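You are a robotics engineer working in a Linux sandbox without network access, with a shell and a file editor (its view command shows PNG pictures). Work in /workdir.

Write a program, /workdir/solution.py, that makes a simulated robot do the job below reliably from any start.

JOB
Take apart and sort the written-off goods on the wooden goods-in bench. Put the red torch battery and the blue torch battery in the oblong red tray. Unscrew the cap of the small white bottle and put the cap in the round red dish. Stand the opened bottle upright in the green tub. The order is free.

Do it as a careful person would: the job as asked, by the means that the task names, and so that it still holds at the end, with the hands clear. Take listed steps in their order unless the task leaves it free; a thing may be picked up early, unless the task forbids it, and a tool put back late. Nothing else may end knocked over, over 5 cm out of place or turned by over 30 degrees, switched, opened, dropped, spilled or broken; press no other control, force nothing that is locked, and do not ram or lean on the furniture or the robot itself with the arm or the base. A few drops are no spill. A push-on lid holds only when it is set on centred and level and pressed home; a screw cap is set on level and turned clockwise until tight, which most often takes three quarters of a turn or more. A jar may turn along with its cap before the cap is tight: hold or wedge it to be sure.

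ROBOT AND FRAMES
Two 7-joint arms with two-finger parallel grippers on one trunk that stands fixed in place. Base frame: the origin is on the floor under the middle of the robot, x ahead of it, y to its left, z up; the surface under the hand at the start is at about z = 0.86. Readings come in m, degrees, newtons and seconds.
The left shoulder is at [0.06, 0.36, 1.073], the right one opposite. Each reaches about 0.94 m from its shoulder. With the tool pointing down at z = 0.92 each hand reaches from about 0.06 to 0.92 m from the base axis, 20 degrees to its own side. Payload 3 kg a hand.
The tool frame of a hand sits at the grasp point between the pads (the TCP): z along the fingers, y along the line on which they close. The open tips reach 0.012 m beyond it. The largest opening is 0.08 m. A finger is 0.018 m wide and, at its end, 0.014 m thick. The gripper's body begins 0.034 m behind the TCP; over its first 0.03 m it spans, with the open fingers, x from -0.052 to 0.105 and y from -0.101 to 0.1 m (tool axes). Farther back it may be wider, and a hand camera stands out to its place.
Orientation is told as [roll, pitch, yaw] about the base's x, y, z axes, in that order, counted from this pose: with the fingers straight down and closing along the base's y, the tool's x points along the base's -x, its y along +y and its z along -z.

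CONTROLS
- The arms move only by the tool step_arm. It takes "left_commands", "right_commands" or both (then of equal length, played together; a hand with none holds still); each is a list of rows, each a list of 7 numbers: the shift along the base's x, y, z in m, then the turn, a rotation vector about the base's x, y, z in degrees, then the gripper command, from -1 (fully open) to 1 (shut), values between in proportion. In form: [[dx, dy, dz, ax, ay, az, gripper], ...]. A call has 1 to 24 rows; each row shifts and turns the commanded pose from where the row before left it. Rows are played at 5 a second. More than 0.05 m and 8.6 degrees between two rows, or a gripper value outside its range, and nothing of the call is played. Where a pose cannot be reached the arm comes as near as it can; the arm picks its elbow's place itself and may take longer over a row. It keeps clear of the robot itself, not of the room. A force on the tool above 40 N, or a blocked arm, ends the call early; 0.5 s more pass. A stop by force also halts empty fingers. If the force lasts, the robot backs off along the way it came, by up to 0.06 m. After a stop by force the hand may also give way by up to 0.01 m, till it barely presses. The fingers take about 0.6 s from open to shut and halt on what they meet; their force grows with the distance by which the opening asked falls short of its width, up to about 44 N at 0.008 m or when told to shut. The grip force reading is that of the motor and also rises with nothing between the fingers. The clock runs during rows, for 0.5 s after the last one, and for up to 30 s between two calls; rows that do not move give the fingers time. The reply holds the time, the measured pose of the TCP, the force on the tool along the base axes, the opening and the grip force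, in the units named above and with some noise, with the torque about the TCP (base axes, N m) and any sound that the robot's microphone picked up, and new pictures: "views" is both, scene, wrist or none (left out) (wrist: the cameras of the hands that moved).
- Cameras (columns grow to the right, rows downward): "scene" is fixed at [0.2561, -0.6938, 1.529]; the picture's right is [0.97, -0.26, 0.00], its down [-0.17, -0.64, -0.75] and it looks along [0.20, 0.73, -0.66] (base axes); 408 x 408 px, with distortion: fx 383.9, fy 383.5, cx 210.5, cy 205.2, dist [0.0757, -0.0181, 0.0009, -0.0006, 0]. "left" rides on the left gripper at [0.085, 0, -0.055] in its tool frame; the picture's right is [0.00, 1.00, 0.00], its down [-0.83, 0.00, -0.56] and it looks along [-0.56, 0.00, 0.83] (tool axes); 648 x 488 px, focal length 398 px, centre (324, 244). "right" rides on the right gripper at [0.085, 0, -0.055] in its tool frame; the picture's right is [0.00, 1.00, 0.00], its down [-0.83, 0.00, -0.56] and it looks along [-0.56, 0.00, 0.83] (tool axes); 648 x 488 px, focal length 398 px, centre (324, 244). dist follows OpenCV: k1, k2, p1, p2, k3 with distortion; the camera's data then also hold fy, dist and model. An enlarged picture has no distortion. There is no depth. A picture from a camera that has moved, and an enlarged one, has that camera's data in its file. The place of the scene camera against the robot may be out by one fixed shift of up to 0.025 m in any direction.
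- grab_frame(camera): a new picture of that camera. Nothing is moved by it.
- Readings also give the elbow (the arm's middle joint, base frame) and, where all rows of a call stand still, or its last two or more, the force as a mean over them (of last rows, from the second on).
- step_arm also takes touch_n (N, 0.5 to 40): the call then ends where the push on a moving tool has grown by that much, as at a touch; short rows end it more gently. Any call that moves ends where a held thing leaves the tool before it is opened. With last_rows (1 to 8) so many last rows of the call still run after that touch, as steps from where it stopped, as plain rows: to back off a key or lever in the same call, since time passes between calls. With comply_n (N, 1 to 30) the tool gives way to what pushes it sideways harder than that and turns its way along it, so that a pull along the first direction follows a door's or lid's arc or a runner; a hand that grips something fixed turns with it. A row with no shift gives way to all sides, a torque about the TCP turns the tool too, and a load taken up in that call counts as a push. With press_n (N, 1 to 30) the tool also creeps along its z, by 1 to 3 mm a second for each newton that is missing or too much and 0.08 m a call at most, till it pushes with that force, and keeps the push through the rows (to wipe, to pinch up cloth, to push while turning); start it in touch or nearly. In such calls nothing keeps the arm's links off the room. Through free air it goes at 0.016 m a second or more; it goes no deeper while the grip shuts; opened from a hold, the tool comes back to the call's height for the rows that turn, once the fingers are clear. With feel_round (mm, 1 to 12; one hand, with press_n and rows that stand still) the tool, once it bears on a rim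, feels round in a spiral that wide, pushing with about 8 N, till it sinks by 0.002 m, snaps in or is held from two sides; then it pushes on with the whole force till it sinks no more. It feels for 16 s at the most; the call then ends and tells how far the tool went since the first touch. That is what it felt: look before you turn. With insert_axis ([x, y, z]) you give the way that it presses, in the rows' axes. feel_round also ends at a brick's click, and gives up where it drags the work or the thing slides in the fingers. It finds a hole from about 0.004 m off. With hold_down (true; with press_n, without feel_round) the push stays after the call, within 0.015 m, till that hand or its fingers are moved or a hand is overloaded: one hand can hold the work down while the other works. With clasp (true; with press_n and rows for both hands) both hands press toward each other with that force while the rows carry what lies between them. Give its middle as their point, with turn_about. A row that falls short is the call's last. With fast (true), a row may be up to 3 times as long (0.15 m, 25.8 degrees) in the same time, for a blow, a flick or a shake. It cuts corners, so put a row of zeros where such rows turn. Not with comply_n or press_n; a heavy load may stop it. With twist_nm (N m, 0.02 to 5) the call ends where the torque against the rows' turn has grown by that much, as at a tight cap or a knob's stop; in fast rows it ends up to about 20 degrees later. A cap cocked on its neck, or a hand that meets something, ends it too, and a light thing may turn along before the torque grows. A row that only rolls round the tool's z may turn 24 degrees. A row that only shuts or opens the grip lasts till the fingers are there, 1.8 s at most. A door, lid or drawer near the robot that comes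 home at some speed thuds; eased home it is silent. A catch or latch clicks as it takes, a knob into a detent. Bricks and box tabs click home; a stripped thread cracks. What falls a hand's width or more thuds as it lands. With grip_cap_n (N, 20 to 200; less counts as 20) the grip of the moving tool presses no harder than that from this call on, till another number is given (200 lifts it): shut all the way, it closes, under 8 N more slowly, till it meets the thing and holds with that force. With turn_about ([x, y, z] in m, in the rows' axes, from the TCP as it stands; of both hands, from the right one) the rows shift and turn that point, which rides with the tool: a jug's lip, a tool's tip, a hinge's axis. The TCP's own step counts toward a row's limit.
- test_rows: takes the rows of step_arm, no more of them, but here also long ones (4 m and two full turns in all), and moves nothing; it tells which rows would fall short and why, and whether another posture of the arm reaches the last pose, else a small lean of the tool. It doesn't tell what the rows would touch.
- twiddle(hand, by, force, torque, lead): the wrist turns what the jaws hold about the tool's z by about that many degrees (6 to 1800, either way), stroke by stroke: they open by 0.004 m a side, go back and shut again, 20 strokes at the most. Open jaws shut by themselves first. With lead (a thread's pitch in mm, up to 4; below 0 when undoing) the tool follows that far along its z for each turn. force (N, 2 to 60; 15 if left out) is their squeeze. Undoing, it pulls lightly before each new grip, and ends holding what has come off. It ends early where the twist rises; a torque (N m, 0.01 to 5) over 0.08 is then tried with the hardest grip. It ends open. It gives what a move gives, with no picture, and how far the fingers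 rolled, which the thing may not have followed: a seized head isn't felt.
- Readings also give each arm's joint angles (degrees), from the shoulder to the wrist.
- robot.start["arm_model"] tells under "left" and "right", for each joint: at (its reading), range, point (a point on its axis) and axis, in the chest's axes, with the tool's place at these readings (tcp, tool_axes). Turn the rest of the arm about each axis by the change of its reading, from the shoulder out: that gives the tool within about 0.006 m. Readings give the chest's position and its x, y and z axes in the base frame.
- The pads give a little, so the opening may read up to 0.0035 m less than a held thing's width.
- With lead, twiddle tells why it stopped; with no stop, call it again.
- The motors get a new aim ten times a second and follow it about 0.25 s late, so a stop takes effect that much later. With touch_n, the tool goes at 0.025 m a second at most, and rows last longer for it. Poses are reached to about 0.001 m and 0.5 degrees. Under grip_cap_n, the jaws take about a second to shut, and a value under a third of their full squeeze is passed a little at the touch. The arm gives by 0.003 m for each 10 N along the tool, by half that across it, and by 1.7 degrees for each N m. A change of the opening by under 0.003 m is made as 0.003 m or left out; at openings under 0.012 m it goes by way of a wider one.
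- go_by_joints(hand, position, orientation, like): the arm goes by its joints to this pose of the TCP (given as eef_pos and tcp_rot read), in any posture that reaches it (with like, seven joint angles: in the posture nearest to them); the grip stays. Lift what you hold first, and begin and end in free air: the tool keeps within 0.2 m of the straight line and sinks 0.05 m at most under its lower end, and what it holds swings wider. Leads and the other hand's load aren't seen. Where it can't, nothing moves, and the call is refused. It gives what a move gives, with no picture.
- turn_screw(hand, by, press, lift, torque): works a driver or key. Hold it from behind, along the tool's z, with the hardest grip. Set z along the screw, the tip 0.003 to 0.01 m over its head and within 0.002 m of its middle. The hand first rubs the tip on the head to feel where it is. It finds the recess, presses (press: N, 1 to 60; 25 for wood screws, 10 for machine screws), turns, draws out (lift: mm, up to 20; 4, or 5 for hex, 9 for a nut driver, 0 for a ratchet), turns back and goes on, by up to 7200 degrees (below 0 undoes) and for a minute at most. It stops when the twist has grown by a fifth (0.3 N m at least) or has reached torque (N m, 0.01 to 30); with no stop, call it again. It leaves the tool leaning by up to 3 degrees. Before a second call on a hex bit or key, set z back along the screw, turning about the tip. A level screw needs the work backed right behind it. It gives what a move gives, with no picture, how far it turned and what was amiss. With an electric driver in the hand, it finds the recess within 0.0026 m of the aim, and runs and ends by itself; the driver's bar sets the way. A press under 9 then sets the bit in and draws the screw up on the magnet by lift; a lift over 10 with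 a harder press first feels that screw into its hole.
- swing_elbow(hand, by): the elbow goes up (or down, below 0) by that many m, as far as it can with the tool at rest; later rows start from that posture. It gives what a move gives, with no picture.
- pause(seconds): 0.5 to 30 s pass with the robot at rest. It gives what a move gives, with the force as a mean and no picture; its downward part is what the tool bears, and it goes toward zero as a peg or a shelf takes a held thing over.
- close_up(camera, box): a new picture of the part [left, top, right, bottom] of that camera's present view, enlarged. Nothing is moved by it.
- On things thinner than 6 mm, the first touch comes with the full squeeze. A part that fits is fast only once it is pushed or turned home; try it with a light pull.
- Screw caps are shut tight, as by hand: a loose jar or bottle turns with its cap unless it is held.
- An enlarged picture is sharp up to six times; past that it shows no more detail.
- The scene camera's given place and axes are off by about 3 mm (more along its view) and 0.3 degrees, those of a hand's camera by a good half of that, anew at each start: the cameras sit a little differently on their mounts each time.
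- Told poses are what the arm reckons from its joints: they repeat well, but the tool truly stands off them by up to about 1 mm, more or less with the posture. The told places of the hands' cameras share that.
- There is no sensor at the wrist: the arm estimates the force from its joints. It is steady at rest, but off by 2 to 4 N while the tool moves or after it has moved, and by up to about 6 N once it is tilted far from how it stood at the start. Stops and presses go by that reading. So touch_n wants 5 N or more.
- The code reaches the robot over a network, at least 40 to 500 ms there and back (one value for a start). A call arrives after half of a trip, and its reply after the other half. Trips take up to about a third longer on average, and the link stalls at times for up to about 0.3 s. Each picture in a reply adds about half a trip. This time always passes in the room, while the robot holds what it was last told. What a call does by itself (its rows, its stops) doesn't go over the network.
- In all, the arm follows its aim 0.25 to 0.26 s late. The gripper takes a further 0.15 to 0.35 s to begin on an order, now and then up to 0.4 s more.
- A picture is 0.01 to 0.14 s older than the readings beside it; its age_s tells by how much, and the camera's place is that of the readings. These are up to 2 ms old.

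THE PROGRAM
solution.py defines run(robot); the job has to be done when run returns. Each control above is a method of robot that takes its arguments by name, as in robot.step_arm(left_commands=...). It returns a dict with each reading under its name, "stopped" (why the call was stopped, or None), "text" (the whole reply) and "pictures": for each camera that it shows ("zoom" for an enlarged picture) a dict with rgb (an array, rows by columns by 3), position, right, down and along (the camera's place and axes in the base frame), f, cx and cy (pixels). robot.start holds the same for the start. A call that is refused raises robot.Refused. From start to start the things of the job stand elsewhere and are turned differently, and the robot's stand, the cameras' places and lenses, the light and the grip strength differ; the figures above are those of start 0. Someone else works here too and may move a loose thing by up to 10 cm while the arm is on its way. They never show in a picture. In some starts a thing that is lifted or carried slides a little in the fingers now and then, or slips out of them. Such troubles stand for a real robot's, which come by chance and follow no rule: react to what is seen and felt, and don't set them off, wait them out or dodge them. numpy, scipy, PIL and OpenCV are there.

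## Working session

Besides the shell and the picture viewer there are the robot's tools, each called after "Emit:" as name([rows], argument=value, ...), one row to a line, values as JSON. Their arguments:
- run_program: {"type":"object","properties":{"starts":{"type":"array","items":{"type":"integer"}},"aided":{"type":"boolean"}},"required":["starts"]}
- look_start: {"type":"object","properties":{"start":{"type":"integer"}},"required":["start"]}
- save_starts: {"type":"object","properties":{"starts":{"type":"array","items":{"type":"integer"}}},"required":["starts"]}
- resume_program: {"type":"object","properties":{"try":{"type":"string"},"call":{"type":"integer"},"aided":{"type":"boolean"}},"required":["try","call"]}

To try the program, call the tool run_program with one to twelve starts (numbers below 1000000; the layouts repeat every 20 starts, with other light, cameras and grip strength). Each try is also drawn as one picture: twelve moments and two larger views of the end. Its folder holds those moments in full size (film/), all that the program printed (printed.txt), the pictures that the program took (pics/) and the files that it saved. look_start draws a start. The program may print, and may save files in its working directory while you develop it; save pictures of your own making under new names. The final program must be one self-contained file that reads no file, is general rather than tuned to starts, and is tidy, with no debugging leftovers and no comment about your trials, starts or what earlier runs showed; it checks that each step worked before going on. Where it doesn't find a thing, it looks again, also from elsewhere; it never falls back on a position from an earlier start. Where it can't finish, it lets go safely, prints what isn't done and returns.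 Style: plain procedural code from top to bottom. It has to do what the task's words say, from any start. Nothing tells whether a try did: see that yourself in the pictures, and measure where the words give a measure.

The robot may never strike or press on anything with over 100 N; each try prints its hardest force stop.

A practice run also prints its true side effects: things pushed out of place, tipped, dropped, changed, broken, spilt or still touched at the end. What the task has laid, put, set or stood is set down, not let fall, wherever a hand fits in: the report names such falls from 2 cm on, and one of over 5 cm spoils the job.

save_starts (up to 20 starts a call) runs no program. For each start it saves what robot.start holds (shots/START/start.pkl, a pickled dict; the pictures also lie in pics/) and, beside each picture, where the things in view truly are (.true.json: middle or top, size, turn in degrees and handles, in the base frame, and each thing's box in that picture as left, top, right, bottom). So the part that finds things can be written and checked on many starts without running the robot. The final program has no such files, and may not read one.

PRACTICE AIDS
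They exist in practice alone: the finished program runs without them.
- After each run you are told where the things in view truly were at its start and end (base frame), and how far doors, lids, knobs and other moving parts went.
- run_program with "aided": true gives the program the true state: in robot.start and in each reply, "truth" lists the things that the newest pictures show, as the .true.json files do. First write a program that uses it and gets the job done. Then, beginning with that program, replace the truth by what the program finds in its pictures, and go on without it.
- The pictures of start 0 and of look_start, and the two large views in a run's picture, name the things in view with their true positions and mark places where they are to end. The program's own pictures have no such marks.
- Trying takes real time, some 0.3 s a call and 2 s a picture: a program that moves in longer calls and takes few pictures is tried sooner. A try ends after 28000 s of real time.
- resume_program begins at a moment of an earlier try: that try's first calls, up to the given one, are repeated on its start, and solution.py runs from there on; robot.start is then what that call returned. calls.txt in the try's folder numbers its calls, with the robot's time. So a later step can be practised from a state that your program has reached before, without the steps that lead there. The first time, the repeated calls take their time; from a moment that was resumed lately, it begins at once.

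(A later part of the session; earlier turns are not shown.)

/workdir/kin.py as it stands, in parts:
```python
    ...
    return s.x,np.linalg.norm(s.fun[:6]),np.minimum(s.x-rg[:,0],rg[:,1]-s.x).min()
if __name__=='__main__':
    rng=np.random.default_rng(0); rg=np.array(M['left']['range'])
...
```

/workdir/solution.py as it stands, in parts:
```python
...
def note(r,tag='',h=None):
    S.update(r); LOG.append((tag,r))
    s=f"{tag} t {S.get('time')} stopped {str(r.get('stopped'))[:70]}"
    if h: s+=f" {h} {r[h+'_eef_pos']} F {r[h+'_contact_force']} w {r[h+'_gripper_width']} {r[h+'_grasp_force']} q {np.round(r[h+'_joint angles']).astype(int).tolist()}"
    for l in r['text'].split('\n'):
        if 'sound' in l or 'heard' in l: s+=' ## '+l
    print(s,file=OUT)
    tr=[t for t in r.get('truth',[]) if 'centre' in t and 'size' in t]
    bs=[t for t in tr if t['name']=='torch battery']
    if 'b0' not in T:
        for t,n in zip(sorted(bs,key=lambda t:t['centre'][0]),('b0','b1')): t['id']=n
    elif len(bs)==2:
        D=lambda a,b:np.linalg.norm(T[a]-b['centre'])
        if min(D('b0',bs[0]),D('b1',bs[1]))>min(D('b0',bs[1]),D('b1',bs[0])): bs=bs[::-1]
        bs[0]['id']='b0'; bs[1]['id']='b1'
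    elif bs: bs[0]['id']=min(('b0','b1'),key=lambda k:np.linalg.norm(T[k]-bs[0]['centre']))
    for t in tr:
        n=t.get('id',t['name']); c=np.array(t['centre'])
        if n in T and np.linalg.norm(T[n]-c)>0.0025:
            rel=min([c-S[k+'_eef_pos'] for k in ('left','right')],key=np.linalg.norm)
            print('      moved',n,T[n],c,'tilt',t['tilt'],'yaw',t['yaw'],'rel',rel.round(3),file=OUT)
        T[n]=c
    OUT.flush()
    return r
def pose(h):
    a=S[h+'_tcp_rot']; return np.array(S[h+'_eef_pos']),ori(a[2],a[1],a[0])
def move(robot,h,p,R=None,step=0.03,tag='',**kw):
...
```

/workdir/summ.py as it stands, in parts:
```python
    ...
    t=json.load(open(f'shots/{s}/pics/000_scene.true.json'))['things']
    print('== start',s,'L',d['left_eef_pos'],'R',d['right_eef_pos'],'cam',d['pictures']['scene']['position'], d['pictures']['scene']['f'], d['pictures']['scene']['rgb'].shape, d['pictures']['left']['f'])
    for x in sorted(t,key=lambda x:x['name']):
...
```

View /workdir/runs/004_start4/film.png

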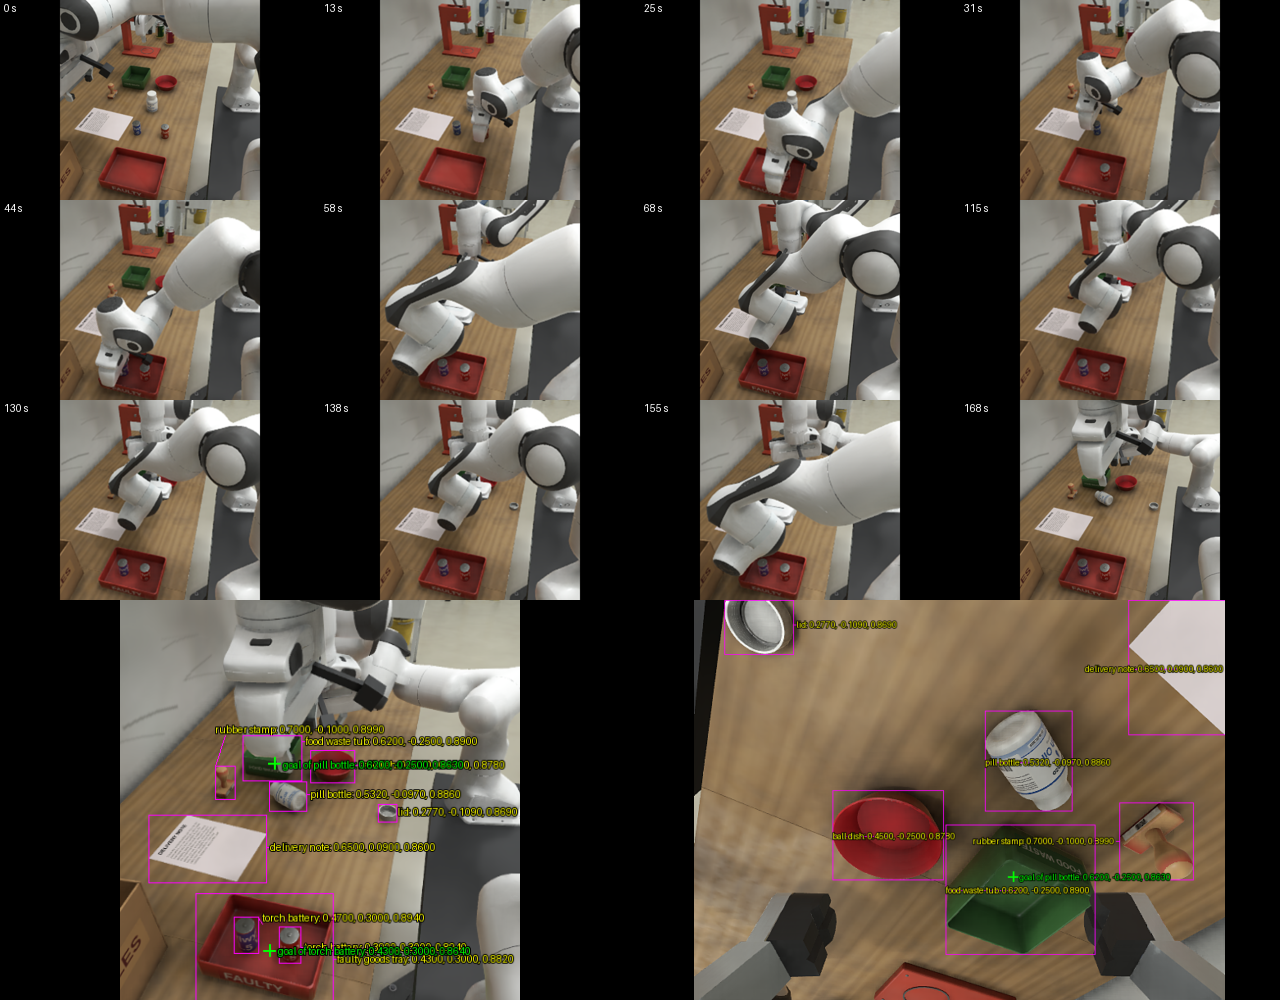

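```bash
cd /workdir; grep -h -A1 '^neck' runs/004_start{1,2,12}/dev.txt | grep grip | cut -c1-120; sed -n '/^down pill/,/^twiddle/p' runs/004_start2/dev.txt | cut -c1-170; cat > ov.py <<'E'
import pickle, numpy as np, cv2, sys
def project(pic,P):
    d=np.asarray(P)-pic['position']; z=d@pic['along']
    return np.stack([pic['cx']+pic['f']*(d@pic['right'])/z,pic['cy']+pic['f']*(d@pic['down'])/z],-1)
A=np.linspace(0,2*np.pi,40)
def ring(r,h): return np.stack([r*np.cos(A),r*np.sin(A),0*A+h],1)
def rect(a,b,h,r=0.012):
    t=np.linspace(0.01,2*np.pi-0.01,40); return np.stack([np.sign(np.cos(t))*(a-r)+r*np.cos(t),np.sign(np.sin(t))*(b-r)+r*np.sin(t),0*t+h],1)
M={'torch battery':(0.0305,[ring(.0165,0),ring(.0165,.0595)]),
'pill bottle':(0.048,[ring(.023,0),ring(.026,.005),ring(.026,.066),ring(.018,.078),ring(.018,.096)]),
'lid':(0.009,[ring(.022,0),ring(.022,.018)]),
'ball dish':(0.018,[ring(.04,0),ring(.0595,.036)]),
'food waste tub':(0.03,[rect(.058,.066,0),rect(.0625,.07,.06)]),
'faulty goods tray':(0.0225,[rect(.094,.064,0),rect(.1,.07,.045)])}
L=pickle.load(open('runs/004_start12/log.pkl','rb'))
ims=[]
want=[('hover b0',1),('over tray',1),('hover pill bottle',1),('over dish',1),('clear',2),('over open',1),('over tub',0),('clear',4),('survey',2)]
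for tag,k in want:
    r=[r for t,r in L if t==tag][k]; pic=list(r['pictures'].values())[0]; im=pic['rgb'].copy()
    for t in r['truth']:
        if t['name'] in M and 'centre' in t:
            h,rs=M[t['name']]
            for q in rs: cv2.polylines(im,[(project(pic,q+t['centre']-[0,0,h])*16).astype(np.int32)],True,(0,255,255),1,cv2.LINE_AA,4)
    ims.append(im)
W=np.vstack([np.hstack(ims[i:i+3]) for i in (0,3,6)])
cv2.imwrite('v/m.png',cv2.resize(W,None,fx=.85,fy=.85,interpolation=cv2.INTER_AREA)[...,::-1])
E
python3 ov.py
```

```text
grip t 125.1 stopped None right [0.4708, -0.1001, 1.0754] F [0.5, -0.4, 1.2] w 0.0374 52.5 q [10, -11, 22, 130, 5, 61, 2
grip t 115.3 stopped None right [0.5706, 0.0499, 1.0835] F [0.3, 3.5, 0.5] w 0.0357 54.5 q [25, 19, 16, 92, -5, 70, 42]
down pill bottle t 59.0 stopped None right [0.47, -0.1001, 0.9518] F [-0.1, -2.3, 0.2] w 0.08 0.1 q [10, -1, 23, 139, 0, 42, 32]
grip t 61.2 stopped None right [0.4701, -0.1004, 0.9516] F [0.0, -2.3, 0.3] w 0.0437 52.4 q [10, -1, 23, 139, 0, 42, 32]
lift t 62.9 stopped None right [0.47, -0.1005, 1.0754] F [1.2, -0.3, -1.6] w 0.0437 51.8 q [10, -12, 21, 130, 5, 61, 28]
      moved pill bottle [ 0.47  -0.1    0.908] [ 0.47  -0.1    1.032] tilt 0 yaw -180.0 rel [ 0.     0.001 -0.043]
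      moved lid [ 0.47  -0.1    0.951] [ 0.47  -0.1    1.074] tilt 0 yaw -180.0 rel [ 0.     0.001 -0.001]
B pre2 t 65.1 stopped None left [0.4693, -0.0337, 1.0264] F [-2.0, -1.6, 16.3] w 0.08 0.1 q [61, 9, -35, 138, 115, 79, -148]
      moved b1 [0.491 0.059 0.89 ] [0.49  0.053 0.893] tilt 12 yaw 180.0 rel [ 0.021  0.087 -0.133]
B in t 68.7 stopped None left [0.4707, -0.0979, 1.015] F [1.4, -0.9, -1.4] w 0.08 0.1 q [66, 17, -33, 132, 124, 79, -147]
      moved b1 [0.49  0.053 0.893] [0.489 0.032 0.877] tilt 90 yaw 168.0 rel [ 0.018  0.13  -0.138]
grip t 70.5 stopped None left [0.4704, -0.0978, 1.0149] F [0.7, -1.1, -1.8] w 0.0488 50.5 q [66, 17, -33, 132, 124, 79, -147]
twiddle t 94.8 stopped it has come off its thread and is still held right [0.4703, -0.1007, 1.084] F [0.9, 0.6, 1.0] w 0.0433 31.1 q [30, -11, 2, 129, 0, 62, -188]
```

View /workdir/v/m.png

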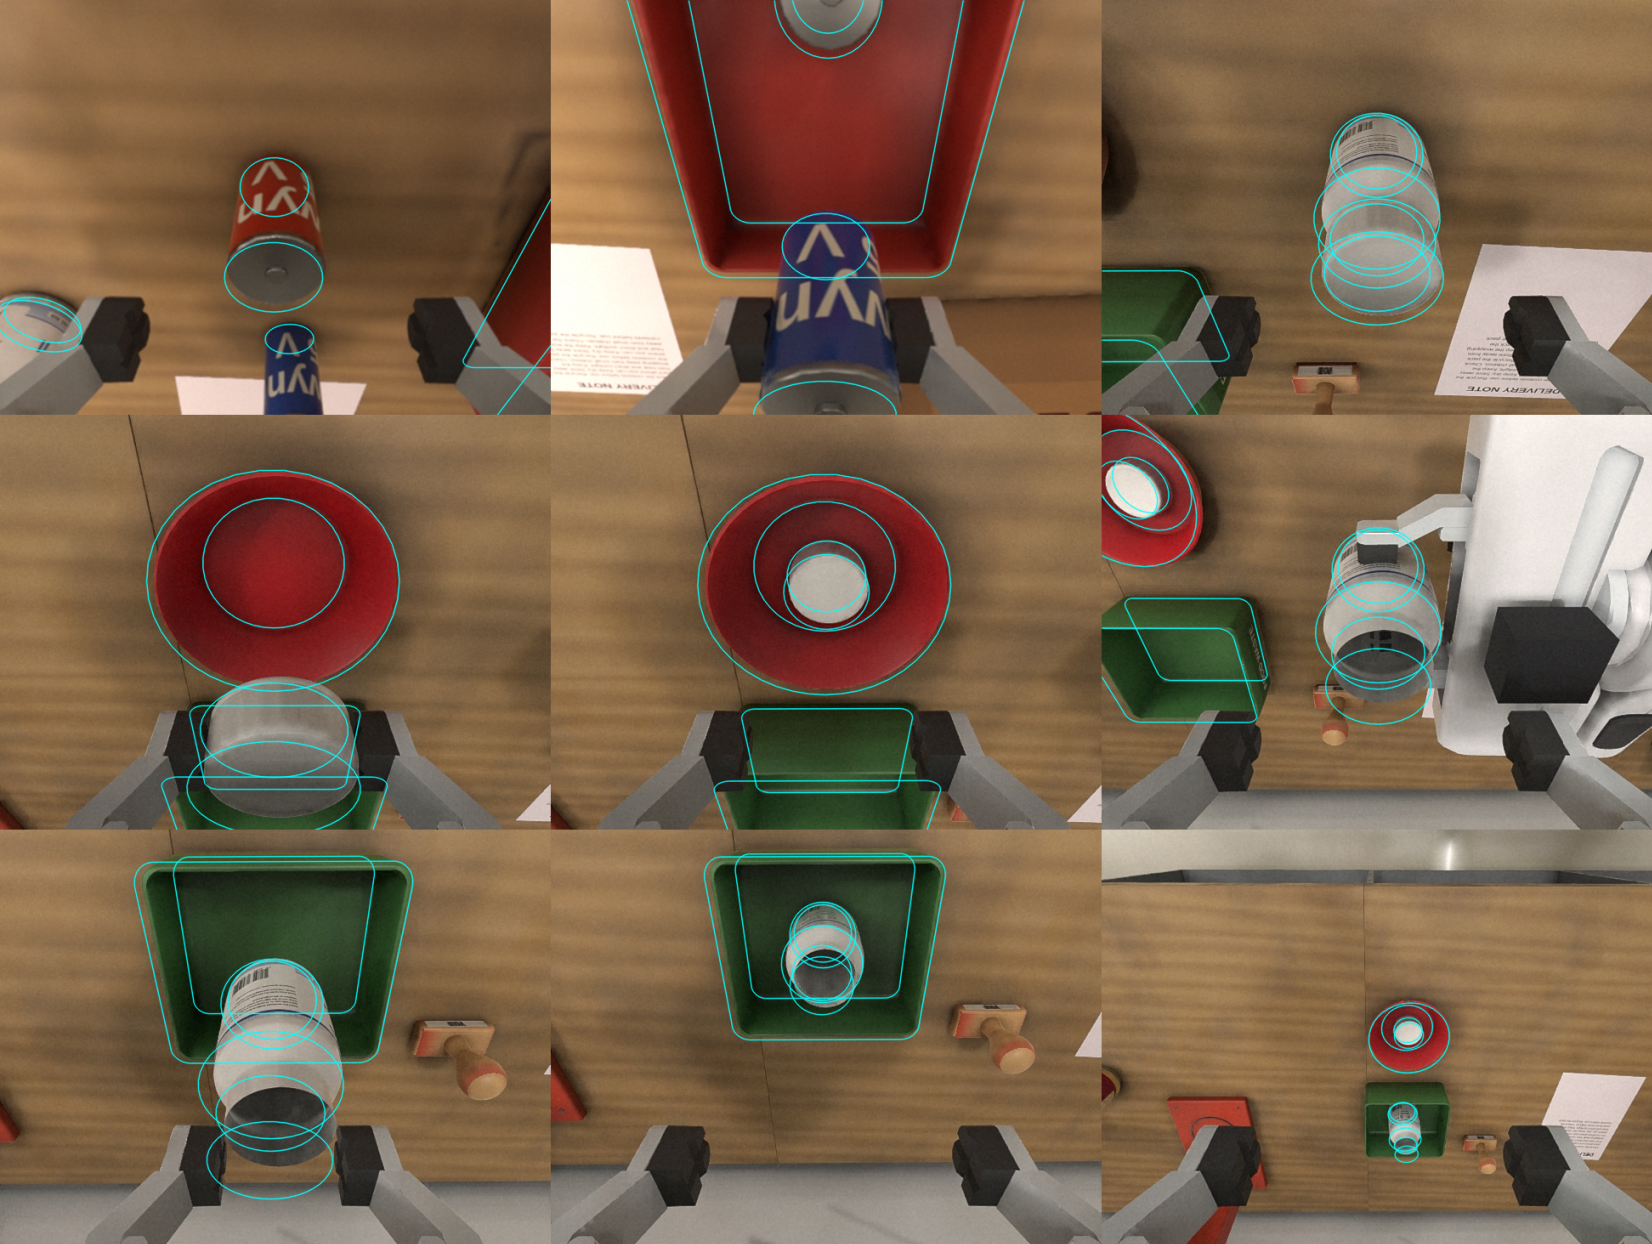

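```bash
cd /workdir; cat > col.py <<'E'
import pickle, numpy as np, cv2, glob, json
exec(open('ov.py').read().split("L=pickle")[0])
def chroma(rgb):
    l=np.log(cv2.GaussianBlur(rgb.astype(np.float32),(0,0),1.0)+8); return np.stack([l[...,0]-l[...,1],l[...,2]-l[...,1]],-1),l.mean(-1)
def mask(pic,P,er=2):
    d=(P-pic['position'])@pic['along']
    m=np.zeros(pic['rgb'].shape[:2],np.uint8)
    if d.min()<0.02: return m>0
    cv2.fillConvexPoly(m,cv2.convexHull(project(pic,P).astype(np.int32)),1); m[350:]=0
    return cv2.erode(m,np.ones((2*er+1,2*er+1),np.uint8))>0
def wood(c):
    s=c[::4,::4].reshape(-1,2); m=np.array([0.22,-0.42])
    for r in (0.25,0.15,0.1,0.1): m=np.median(s[np.linalg.norm(s-m,axis=1)<r],0)
    return m
for s in (1,2,3,4,6,12):
    L=pickle.load(open(f'runs/004_start{s}/log.pkl','rb'))
    for cam in ('left','right'):
        w=np.array([wood(chroma(r['pictures'][cam]['rgb'])[0]) for t,r in L if cam in r.get('pictures',{}) and r['pictures'][cam]['along'][2]<-0.5])
        print(s,cam,'wood',w.mean(0).round(2),w.std(0).round(3),np.ptp(w,axis=0).round(2))
H={}
for s in range(20):
    d=pickle.load(open(f'shots/{s}/start.pkl','rb'))
    for cam in ('left','right'):
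        pic=d['pictures'][cam]; c,v=chroma(pic['rgb']); w=wood(c); H.setdefault('w',[]).append(w); c=c-w
        isw=np.linalg.norm(c,axis=-1)<0.1; v=v-np.median(v[isw])
        T=json.load(open(f'shots/{s}/pics/000_{cam}.true.json'))['things']
        rest=mask(pic,rect(.28,.35,0)+[T[0]['centre'][0]+.2,T[0]['centre'][1]-.05,.86]) if T[0]['name']=='torch battery' else mask(pic,rect(.01,.01,0)+[0,0,3])
        for t in T:
            if 'box' in t: b=np.clip(t['box'],0,None); rest[max(0,b[1]-4):b[3]+4,max(0,b[0]-4):b[2]+4]=0
            if 'box' not in t or 'size' not in t: continue
            n=t['name']
            if n in M: m=mask(pic,np.vstack(M[n][1])+t['centre']-[0,0,M[n][0]])
            elif n=='delivery note': m=mask(pic,rect(.09,.06,0)+t['centre'])
            else: continue
            if n=='torch battery': n='red' if t['centre'][0]==min(x['centre'][0] for x in T if x['name']==n) else 'blue'
            if m.sum()>50: H.setdefault(n,[]).append(np.c_[c[m],v[m]][::3])
        H.setdefault('rest',[]).append(np.c_[c[rest],v[rest]][::3])
w=np.array(H.pop('w')); print('wood range',w.min(0),w.max(0))
for n,x in H.items():
    x=np.vstack(x); print('%-18s'%n,*[np.percentile(x[:,i],[1,10,50,90,99]).round(2) for i in range(3)])
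im=np.zeros((600,800,3),np.uint8)
C={'red':(0,140,255),'blue':(255,80,0),'ball dish':(128,0,255),'faulty goods tray':(0,0,200),'food waste tub':(0,200,0),'pill bottle':(255,255,255),'delivery note':(255,255,0),'rest':(60,110,140)}
for n in ['faulty goods tray','ball dish','food waste tub','rest','pill bottle','delivery note','blue','red']:
    x=np.vstack(H[n]); x=x[np.random.permutation(len(x))[:5000]]
    im[np.clip((420-x[:,1]*250).astype(int),0,599),np.clip((330+x[:,0]*250).astype(int),0,799)]=C[n]
for k in np.arange(-1,2,.5): cv2.line(im,(int(330+k*250),0),(int(330+k*250),599),(60,60,60)); cv2.line(im,(0,int(420-k*250)),(799,int(420-k*250)),(60,60,60))
cv2.imwrite('v/m.png',im)
E
python3 col.py
```

```text
1 left wood [ 0.24 -0.34] [0.005 0.011] [0.02 0.04]
1 right wood [ 0.2  -0.28] [0.006 0.017] [0.03 0.07]
2 left wood [ 0.24 -0.34] [0.006 0.012] [0.03 0.04]
2 right wood [ 0.2  -0.32] [0.006 0.018] [0.03 0.07]
3 left wood [ 0.21 -0.34] [0.004 0.009] [0.02 0.03]
3 right wood [ 0.18 -0.31] [0.008 0.018] [0.04 0.07]
4 left wood [ 0.16 -0.3 ] [0.006 0.014] [0.03 0.06]
4 right wood [ 0.23 -0.31] [0.008 0.017] [0.03 0.07]
6 left wood [ 0.19 -0.32] [0.006 0.013] [0.03 0.06]
6 right wood [ 0.2  -0.34] [0.005 0.009] [0.03 0.04]
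12 left wood [ 0.28 -0.39] [0.006 0.014] [0.03 0.06]
12 right wood [ 0.23 -0.35] [0.004 0.013] [0.02 0.05]
wood range [-0.00568795 -0.39519978] [ 0.28553343 -0.22342634]
blue               [-0.46 -0.23 -0.21 -0.09 -0.04] [0.16 0.26 0.31 0.56 0.88] [-0.69 -0.43  0.01  0.53  0.83]
pill bottle        [-0.21 -0.2  -0.18 -0.15 -0.1 ] [0.2  0.26 0.29 0.32 0.36] [-0.23  0.13  0.41  0.71  0.87]
faulty goods tray  [0.25 0.43 0.6  0.93 1.02] [0.1  0.16 0.25 0.29 0.31] [-1.07 -0.76 -0.33 -0.04  0.05]
delivery note      [-0.18 -0.18 -0.17 -0.16 -0.15] [0.31 0.32 0.33 0.34 0.35] [0.42 0.57 0.73 0.87 0.94]
rest               [-0.04 -0.03 -0.    0.01  0.03] [-0.05 -0.03  0.01  0.05  0.09] [-0.42 -0.21  0.02  0.18  0.3 ]
lid                [-0.21 -0.21 -0.2  -0.16 -0.12] [0.22 0.27 0.31 0.32 0.32] [0.12 0.32 0.69 0.8  0.88]
ball dish          [0.55 0.7  1.11 1.37 1.46] [0.27 0.35 0.38 0.44 0.47] [-1.09 -0.86 -0.55 -0.24 -0.1 ]
food waste tub     [-0.75 -0.71 -0.58 -0.47 -0.29] [-0.32 -0.26 -0.15 -0.03  0.08] [-1.41 -1.06 -0.7  -0.39 -0.17]
red                [-0.23 -0.22 -0.2   0.44  0.62] [-0.1  -0.04  0.29  0.32  0.33] [-0.7  -0.54  0.04  0.42  0.55]
```

View /workdir/v/m.png

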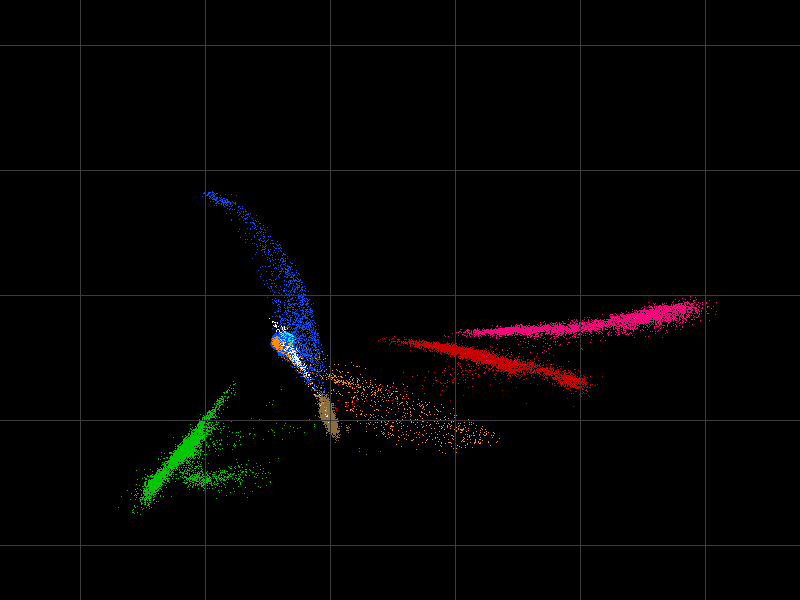

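```bash
mkdir -p /workdir/src; cd /workdir; cat > src/a_head.py <<'E'
"""Sort the written-off goods: batteries into the tray, cap into the dish, open bottle into the tub.

Things are found by fitting simple shapes to the pictures of the hand cameras. The bottle is opened
in the air: one hand holds its body from the side while the other unscrews the cap from above.
Lengths are in metres, angles in degrees, places in the base frame.
"""
import cv2
import numpy as np
from scipy.spatial.transform import Rotation

BENCH = 0.86
FLOOR = 0.004                # thickness of a container's floor
X, Y, Z = np.eye(3)
SIDE = {"left": 1, "right": -1}
OTHER = {"left": "right", "right": "left"}
GOAL = {"red battery": "tray", "blue battery": "tray", "bottle": "tub", "cap": "dish"}
CONTAINERS = ("tray", "dish", "tub")

E
cat > src/b_see.py <<'E'

# ---------------------------------------------------------------- shapes

def make_shape(profile, colours, tint, oblong=None):
    """A solid from (radius, height) pairs, with a colour for each band between two of them.

    Its outline has the tint or the pale colour of one of its bands. With oblong (width to length)
    its cross-section is a rounded rectangle.
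    """
    count, power = (64, 14) if oblong else (24, 2)
    angle = np.arange(count) * 2 * np.pi / count
    unit = np.stack([np.cos(angle), np.sin(angle), 0 * angle], axis=1)
    unit = unit / (np.abs(unit) ** power).sum(axis=1, keepdims=True) ** (1 / power) * [1, oblong or 1, 1]
    radius, height = np.max(profile, axis=0)
    rings = np.array([unit * r + Z * (h - height / 2) for r, h in profile])
    rise = np.diff(rings, axis=0)
    shares = (0.2, 0.5, 0.8)
    spots = np.stack([rings[:-1] + share * rise for share in shares], axis=1)
    facets = np.cross(np.roll(spots, -1, axis=2) - np.roll(spots, 1, axis=2), rise[:, None])
    return {"rings": rings, "spots": spots.reshape(-1, 3), "facets": facets.reshape(-1, 3),
            "colours": np.repeat(colours, len(shares) * count), "tint": tint,
            "radius": radius, "height": height, "oblong": oblong}


CELL = [(0, 0), (0.0164, 0), (0.0164, 0.059), (0, 0.059)]
BODY = [(0, 0), (0.024, 0), (0.0255, 0.004), (0.0255, 0.062), (0.0225, 0.071), (0.018, 0.077)]
SHAPES = {
    "red battery": make_shape(CELL, ["pale", "orange", "pale"], "orange"),
    "blue battery": make_shape(CELL, ["pale", "blue", "pale"], "blue"),
    "capped bottle": make_shape(BODY + [(0.018, 0.081), (0.0215, 0.081), (0.0215, 0.098), (0, 0.098)],
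                                ["pale"] * 9, "pale"),
    "open bottle": make_shape(BODY + [(0.018, 0.085), (0, 0.085)], ["pale"] * 7, "pale"),
    "cap": make_shape([(0, 0), (0.0215, 0), (0.0215, 0.017), (0, 0.017)], ["pale"] * 3, "pale"),
    "dish": make_shape([(0, 0), (0.038, 0), (0.058, 0.036), (0, 0.036)], ["red"] * 3, "red"),
    "tray": make_shape([(0, 0), (0.094, 0), (0.099, 0.045), (0, 0.045)], ["red"] * 3, "red", 0.7),
    "tub": make_shape([(0, 0), (0.066, 0), (0.069, 0.06), (0, 0.06)], ["green"] * 3, "green", 0.89),
}


def turn(axis, degrees):
    return Rotation.from_rotvec(np.asarray(axis) * degrees, degrees=True).as_matrix()


def placed(thing, points):
    """Points of a thing's shape in the base frame. A thing is a dict with kind, middle and axes."""
    return points @ thing["axes"].T + thing["middle"]


def is_upright(thing):
    return thing["axes"][2, 2] > 0.9


def heading(vector):
    return np.degrees(np.arctan2(vector[1], vector[0]))


def depth_inside(container, point):
    """How far a point lies inside a container's rim, seen from above; below 0 outside."""
    rim = placed(container, SHAPES[container["kind"]]["rings"][-2])[:, :2]
    return cv2.pointPolygonTest((rim * 1000).astype(np.float32), (point[0] * 1000, point[1] * 1000), True) / 1000


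# ---------------------------------------------------------------- pictures

def ramp(value, low, high):
    return np.clip((value - low) / (high - low), 0, 1)


def project(view, points):
    rays = points - view["position"]
    depth = np.maximum(rays @ view["along"], 0.01)
    return np.stack([view["cx"] + view["f"] * (rays @ view["right"]) / depth,
                     view["cy"] + view["f"] * (rays @ view["down"]) / depth], axis=-1)


def sample(image, pixels):
    pixels = np.atleast_2d(pixels).astype(np.float32)
    values = cv2.remap(image, pixels.reshape(-1, pixels.shape[-2], 2), None, cv2.INTER_LINEAR)
    return values.reshape(pixels.shape[:-1] + image.shape[2:])


def wood_colour(chroma, guess):
    """The commonest colour near the guess: the bench's wood, as this camera shows it."""
    values = chroma[::4, ::4].reshape(-1, 2)
    for reach in (0.2, 0.12, 0.08, 0.08):
        near = values[np.linalg.norm(values - guess, axis=1) < reach]
        if len(near) > len(values) / 10:
            guess = np.median(near, axis=0)
    return guess


def make_view(picture, wood, hidden):
    """A picture with its colour maps, taken relative to the wood, less what the hidden solids cover."""
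    view = dict(picture)
    light = np.log(cv2.GaussianBlur(picture["rgb"].astype(np.float32), (0, 0), 0.8) + 8)
    chroma = light[..., [0, 2]] - light[..., [1]]
    view["light"], view["wood"] = light, wood_colour(chroma, wood)
    red, blue = np.moveaxis(chroma - view["wood"].astype(np.float32), -1, 0)
    redness, blueness = 0.85 * red + 0.52 * blue, 0.85 * blue - 0.52 * red
    view["red"] = ramp(redness, 0.13, 0.28)
    view["orange"] = ramp(redness, 0.08, 0.2) * ramp(blue + 0.28 * red, 0.3, 0.22)
    view["green"] = ramp(-redness, 0.1, 0.25)
    view["blue"] = ramp(blueness, 0.44, 0.56) * ramp(np.abs(redness), 0.45, 0.3)
    view["pale"] = ramp(blueness, 0.08, 0.2) * ramp(np.abs(redness), 0.25, 0.13) * (1 - view["blue"])
    view["open"] = np.ones(redness.shape, np.float32)
    for solid in hidden:
        cv2.fillConvexPoly(view["open"], cv2.convexHull(project(view, solid).astype(np.int32)), 0)
    return view


def finger_solids(position, axes, width):
    """The two fingers of a hand, each as the corners of its tip and of its shank."""
    tip = [(x, y, z) for x in (-0.012, 0.012) for y in (-0.002, 0.018) for z in (-0.012, 0.014)]
    shank = [(x, y, z) for x in (-0.014, 0.014) for y, z in ((0.006, 0), (0.019, 0.006), (0.01, -0.04), (0.04, -0.04))]
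    return [position + ((np.array(part) + Y * width / 2) * [1, side, 1]) @ axes.T
            for part in (tip, shank) for side in (-1, 1)]


def outline(view, thing):
    """Pixels round a thing's outline in a picture, and the outward direction at each."""
    rings = project(view, placed(thing, SHAPES[thing["kind"]]["rings"]))
    corner = rings.min(axis=(0, 1))
    scale = 120 / (rings.max(axis=(0, 1)) - corner).max()
    rings = (((rings - corner) * scale + 4) * 16).astype(np.int32)
    canvas = np.zeros((128, 128), np.uint8)
    for low in range(1, len(rings) - 2):
        cv2.fillConvexPoly(canvas, cv2.convexHull(rings[low:low + 2].reshape(-1, 2)), 1, shift=4)
    edge = max(cv2.findContours(canvas, cv2.RETR_EXTERNAL, cv2.CHAIN_APPROX_NONE)[0], key=len)[:, 0]
    index = np.arange(72) * len(edge) // 72
    along = edge[(index + 4) % len(edge)] - edge[index - 4]
    outward = along[:, ::-1] * [-1, 1] / np.maximum(np.linalg.norm(along, axis=1, keepdims=True), 1)
    return (edge[index] - 4) / scale + corner, outward


def match(view, thing):
    """How well a picture shows the thing in this pose, from 0 to 1."""
    shape = SHAPES[thing["kind"]]
    distance = (thing["middle"] - view["position"]) @ view["along"]
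    if distance < 0.04:
        return 0.0
    pixels, outward = outline(view, thing)
    steps = 0.8 + view["f"] / distance * np.array([0.0003, 0.0015, 0.004])
    pairs = pixels + np.array([-steps, steps])[..., None, None] * outward
    seen = sample(view["open"], pairs).min(axis=0)
    own = np.minimum(sum(sample(view[colour], pairs) for colour in set(shape["colours"])), 1)
    contrast = ramp(np.abs(np.diff(sample(view["light"], pairs), axis=0)[0]).max(axis=-1), 0.04, 0.2)
    border = own[0] * (1 - own[1] * (1 - 0.75 * contrast))

    spots = placed(thing, shape["spots"])
    facing = np.maximum(((view["position"] - spots) * (shape["facets"] @ thing["axes"].T)).sum(axis=1), 0)
    spots = project(view, spots)
    facing = facing * sample(view["open"], spots)
    filled = 1.0
    for colour in set(shape["colours"]):
        weight = facing * (shape["colours"] == colour)
        doubt = 0.02 * facing.sum() + 1e-12
        share = (weight @ sample(view[colour], spots) + 0.5 * doubt) / (weight.sum() + doubt)
        filled = min(filled, ramp(share, 0.0, 0.55))
    return float((border * seen).sum() / max(seen.sum(), 1) * filled * (0.8 * ramp(seen.mean(), 0.1, 0.5) + 0.2 * seen.mean()))


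def refine(view, thing, shifts, pivots, steps=(0.008, 0.004, 0.002, 0.001, 0.0005)):
    """Shift a thing along the shifts and turn it about the pivots till it matches best."""
    best = dict(thing, score=match(view, thing))
    for step in steps:
        moves = [(sign * step * np.asarray(way), np.eye(3)) for way in shifts for sign in (1, -1)]
        moves += [(0, turn(axis, sign * step * 1200)) for axis in pivots for sign in (1, -1)]
        for _ in range(12):
            before = best
            for shift, rotation in moves:
                trial = dict(best, middle=best["middle"] + shift, axes=rotation @ best["axes"])
                trial["score"] = match(view, trial)
                if trial["score"] > best["score"]:
                    best = trial
            if best is before:
                break
    return best


def likely_places(view, kind, count):
    """Places on the bench where a picture shows a patch of about this kind's colour and size."""
    shape, cell = SHAPES[kind], 0.004
    grid = np.stack(np.meshgrid(np.arange(0.15, 1.0, cell), np.arange(-0.8, 0.8, cell), indexing="ij"), axis=-1)
    pixels = project(view, np.dstack([grid, np.full(grid.shape[:2], BENCH + shape["height"] / 2)]))
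    patch = sample(view[shape["tint"]] * view["open"], pixels)
    size = shape["radius"] / cell
    middle = cv2.GaussianBlur(patch, (0, 0), 0.6 * size)
    merit = (middle - 0.7 * cv2.GaussianBlur(patch, (0, 0), 1.6 * size)) * (middle > 0.2)
    places = []
    while len(places) < count and merit.max() > 0.05:
        row, column = np.unravel_index(merit.argmax(), merit.shape)
        places.append(grid[row, column])
        cv2.circle(merit, (int(column), int(row)), int(0.55 * size), 0, -1)
    return places


def resting(kind, place, axes, containers):
    """A thing of this kind at rest on the bench, or on the floor of the container it is in."""
    shape = SHAPES[kind]
    inside = kind not in CONTAINERS and any(depth_inside(box, place) > 0.01 for box in containers)
    rise = shape["height"] / 2 if axes[2, 2] > 0.9 else shape["radius"]
    return {"kind": kind, "axes": axes, "middle": np.array([place[0], place[1], BENCH + FLOOR * inside + rise])}


def search(view, kind, containers, last=None):
    """The pose at rest, standing or lying, in which a picture shows a thing of this kind best."""
    shape = SHAPES[kind]
    families = [[turn(Z, yaw) for yaw in range(0, 180, 15)] if shape["oblong"] else [np.eye(3)]]
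    if kind not in CONTAINERS:
        ends = (0, 180) if "bottle" in kind else (0,)
        families += [[turn(Z, end + yaw) @ turn(Y, 90) for yaw in range(0, 180, 30)] for end in ends]
    places = likely_places(view, kind, 90 if shape["tint"] == "pale" else 20)
    if last:
        places.append(last["middle"])
    found = []
    for family in families:
        pivots = [Z] if len(family) > 1 else []
        guesses = [resting(kind, place, axes, containers) for place in places for axes in family]
        guesses.sort(key=lambda guess: -match(view, guess))
        rough = [refine(view, guess, [X, Y], pivots, (0.008, 0.004)) for guess in guesses[:6]]
        if rough:
            best = max(rough, key=lambda thing: thing["score"])
            found.append(refine(view, resting(kind, best["middle"], best["axes"], containers), [X, Y], pivots))
    return max(found, key=lambda thing: thing["score"], default=None)

E
cat > ev.py <<'E'
import pickle, sys, time, glob, numpy as np, cv2
cv2.setNumThreads(1)
exec(open('src/a_head.py').read()+open('src/b_see.py').read())
R0=np.diag([-1.,1,-1])
def toolR(a): return Rotation.from_euler('xyz',a,degrees=True).as_matrix()@R0
NAME={'ball dish':'dish','food waste tub':'tub','faulty goods tray':'tray'}
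def frames(path):
    L=pickle.load(open(path,'rb')); S={}; wood={'left':np.array([.21,-.32]),'right':np.array([.21,-.32])}
    for i,(tag,r) in enumerate(L):
        S.update(r)
        for cam,pic in r.get('pictures',{}).items():
            if cam not in wood or pic['along'][2]>-0.5: continue
            yield i,tag,cam,pic,dict(S),r.get('truth',[])
def truths(tr):
    T={}; tr=[t for t in tr if 'centre' in t and 'size' in t]; d={t['name']:t for t in tr}
    for t in tr:
        n=t['name']; c=np.array(t['centre'])
        if n in NAME: T.setdefault(NAME[n],[]).append(dict(kind=NAME[n],middle=c,axes=turn(Z,t['yaw']+(90 if 'tub' in n else 0))))
        elif n=='torch battery':
            for k in ('red battery','blue battery'): T.setdefault(k,[]).append(dict(kind=k,middle=c-Z*0.001*(t['tilt']<30),axes=turn(Y,t['tilt'])))
        elif n=='pill bottle':
            cap='lid' in d and np.linalg.norm(c-d['lid']['centre'])<0.047
            k='capped bottle' if cap else 'open bottle'
            T[k]=[dict(kind=k,middle=c+Z*(SHAPES[k]['height']/2-0.048)*(t['tilt']<30),axes=turn(Y,t['tilt']))]
        elif n=='lid' and not ('pill bottle' in d and np.linalg.norm(c-d['pill bottle']['centre'])<0.047):
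            T['cap']=[dict(kind='cap',middle=c,axes=np.eye(3))]
    return T
def viewof(pic,S,cam,T):
    p=np.array(S[cam+'_eef_pos']); R=toolR(S[cam+'_tcp_rot'])
    hid=finger_solids(p,R,S[cam+'_gripper_width']); held=[]
    for k,ts in T.items():
        for t in ts:
            if np.linalg.norm(t['middle']-p)<0.06 and S[cam+'_grasp_force']>10: hid.append(placed(t,SHAPES[k]['rings'].reshape(-1,3)*1.15)); held.append(t)
    return make_view(pic,np.array([.21,-.32]),hid),held
def draw(im,view,t,col):
    px,_=outline(view,t); cv2.polylines(im,[(px*16).astype(np.int32)],True,col,1,cv2.LINE_AA,4)
    cv2.putText(im,'%s %.2f'%(t['kind'][:6],t['score']),tuple(int(v) for v in px.min(0)),0,0.45,col,1)
if __name__=='__main__':
    ims=[]
    want=[('survey',0),('survey',1),('hover b0',1),('over tray',1),('clear',1),('down pill bottle',0),('over dish',1),('over tub',0),('survey',3)]
    F=list(frames(sys.argv[1]))
    for tag,k in want:
        i,tag,cam,pic,S,tr=[f for f in F if f[1]==tag][k]; T=truths(tr); view,held=viewof(pic,S,cam,T)
        im=(pic['rgb']*(0.5+0.5*view['open'][...,None])).astype(np.uint8); s=''
        for kind in SHAPES:
            t0=time.time(); t=search(view,kind,[T[c][0] for c in CONTAINERS if c in T])
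            if t and t['score']>0.3:
                e=min([np.linalg.norm((t['middle']-x['middle'])[:2]) for x in T.get(kind,[])],default=9)
                s+=' | %s %.2f %s e%.0f %.1fs'%(kind,t['score'],'U' if is_upright(t) else 'L',e*1000,time.time()-t0)
                if t['score']>0.45: draw(im,view,t,(0,255,255) if e<0.01 else (255,255,0))
        print(tag,s); ims.append(im)
    W=np.vstack([np.hstack(ims[i:i+3]) for i in (0,3,6)])
    cv2.imwrite('v/m.png',cv2.resize(W,None,fx=.8,fy=.8,interpolation=cv2.INTER_AREA)[...,::-1])
E
python3 ev.py runs/004_start12/log.pkl
```

```text
survey  | red battery 0.88 U e5 0.1s | blue battery 0.89 U e5 0.1s | capped bottle 0.92 U e6 0.8s | open bottle 0.78 L e9000 0.7s | cap 0.79 L e9000 0.3s | dish 0.83 U e12 0.1s | tray 0.90 U e9000 0.2s | tub 0.65 U e4 0.2s
survey  | red battery 0.65 L e690 0.2s | blue battery 0.87 U e8 0.1s | capped bottle 0.85 U e6 0.8s | open bottle 0.74 U e9000 0.7s | cap 0.65 L e9000 0.3s | dish 0.89 U e4 0.1s | tub 0.95 U e9000 0.2s
hover b0  | red battery 0.89 U e4 0.2s | blue battery 0.74 U e3 0.2s | capped bottle 0.40 L e154 0.6s | open bottle 0.32 L e9000 0.5s | cap 0.65 L e9000 0.3s
over tray  | capped bottle 0.48 L e196 0.7s | open bottle 0.49 L e9000 0.7s | cap 0.35 U e9000 0.3s | dish 0.42 U e9000 0.1s | tray 0.67 U e61 0.2s
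clear  | capped bottle 0.46 L e196 0.8s | open bottle 0.45 L e9000 0.7s | cap 0.60 L e9000 0.3s | dish 0.46 U e9000 0.1s | tray 0.77 U e4 0.2s
down pill bottle  | capped bottle 0.68 U e1 0.8s | open bottle 0.72 U e9000 0.7s | cap 0.50 L e9000 0.3s
over dish  | dish 0.95 U e2 0.1s | tray 0.34 U e554 0.1s
over tub  | tub 0.74 U e1 0.2s
survey  | red battery 0.33 U e519 0.1s | capped bottle 0.67 L e9000 0.8s | open bottle 0.76 L e32 0.7s | cap 0.65 L e211 0.3s | dish 0.50 U e545 0.0s | tray 0.89 U e9000 0.2s | tub 0.80 U e9000 0.2s
```

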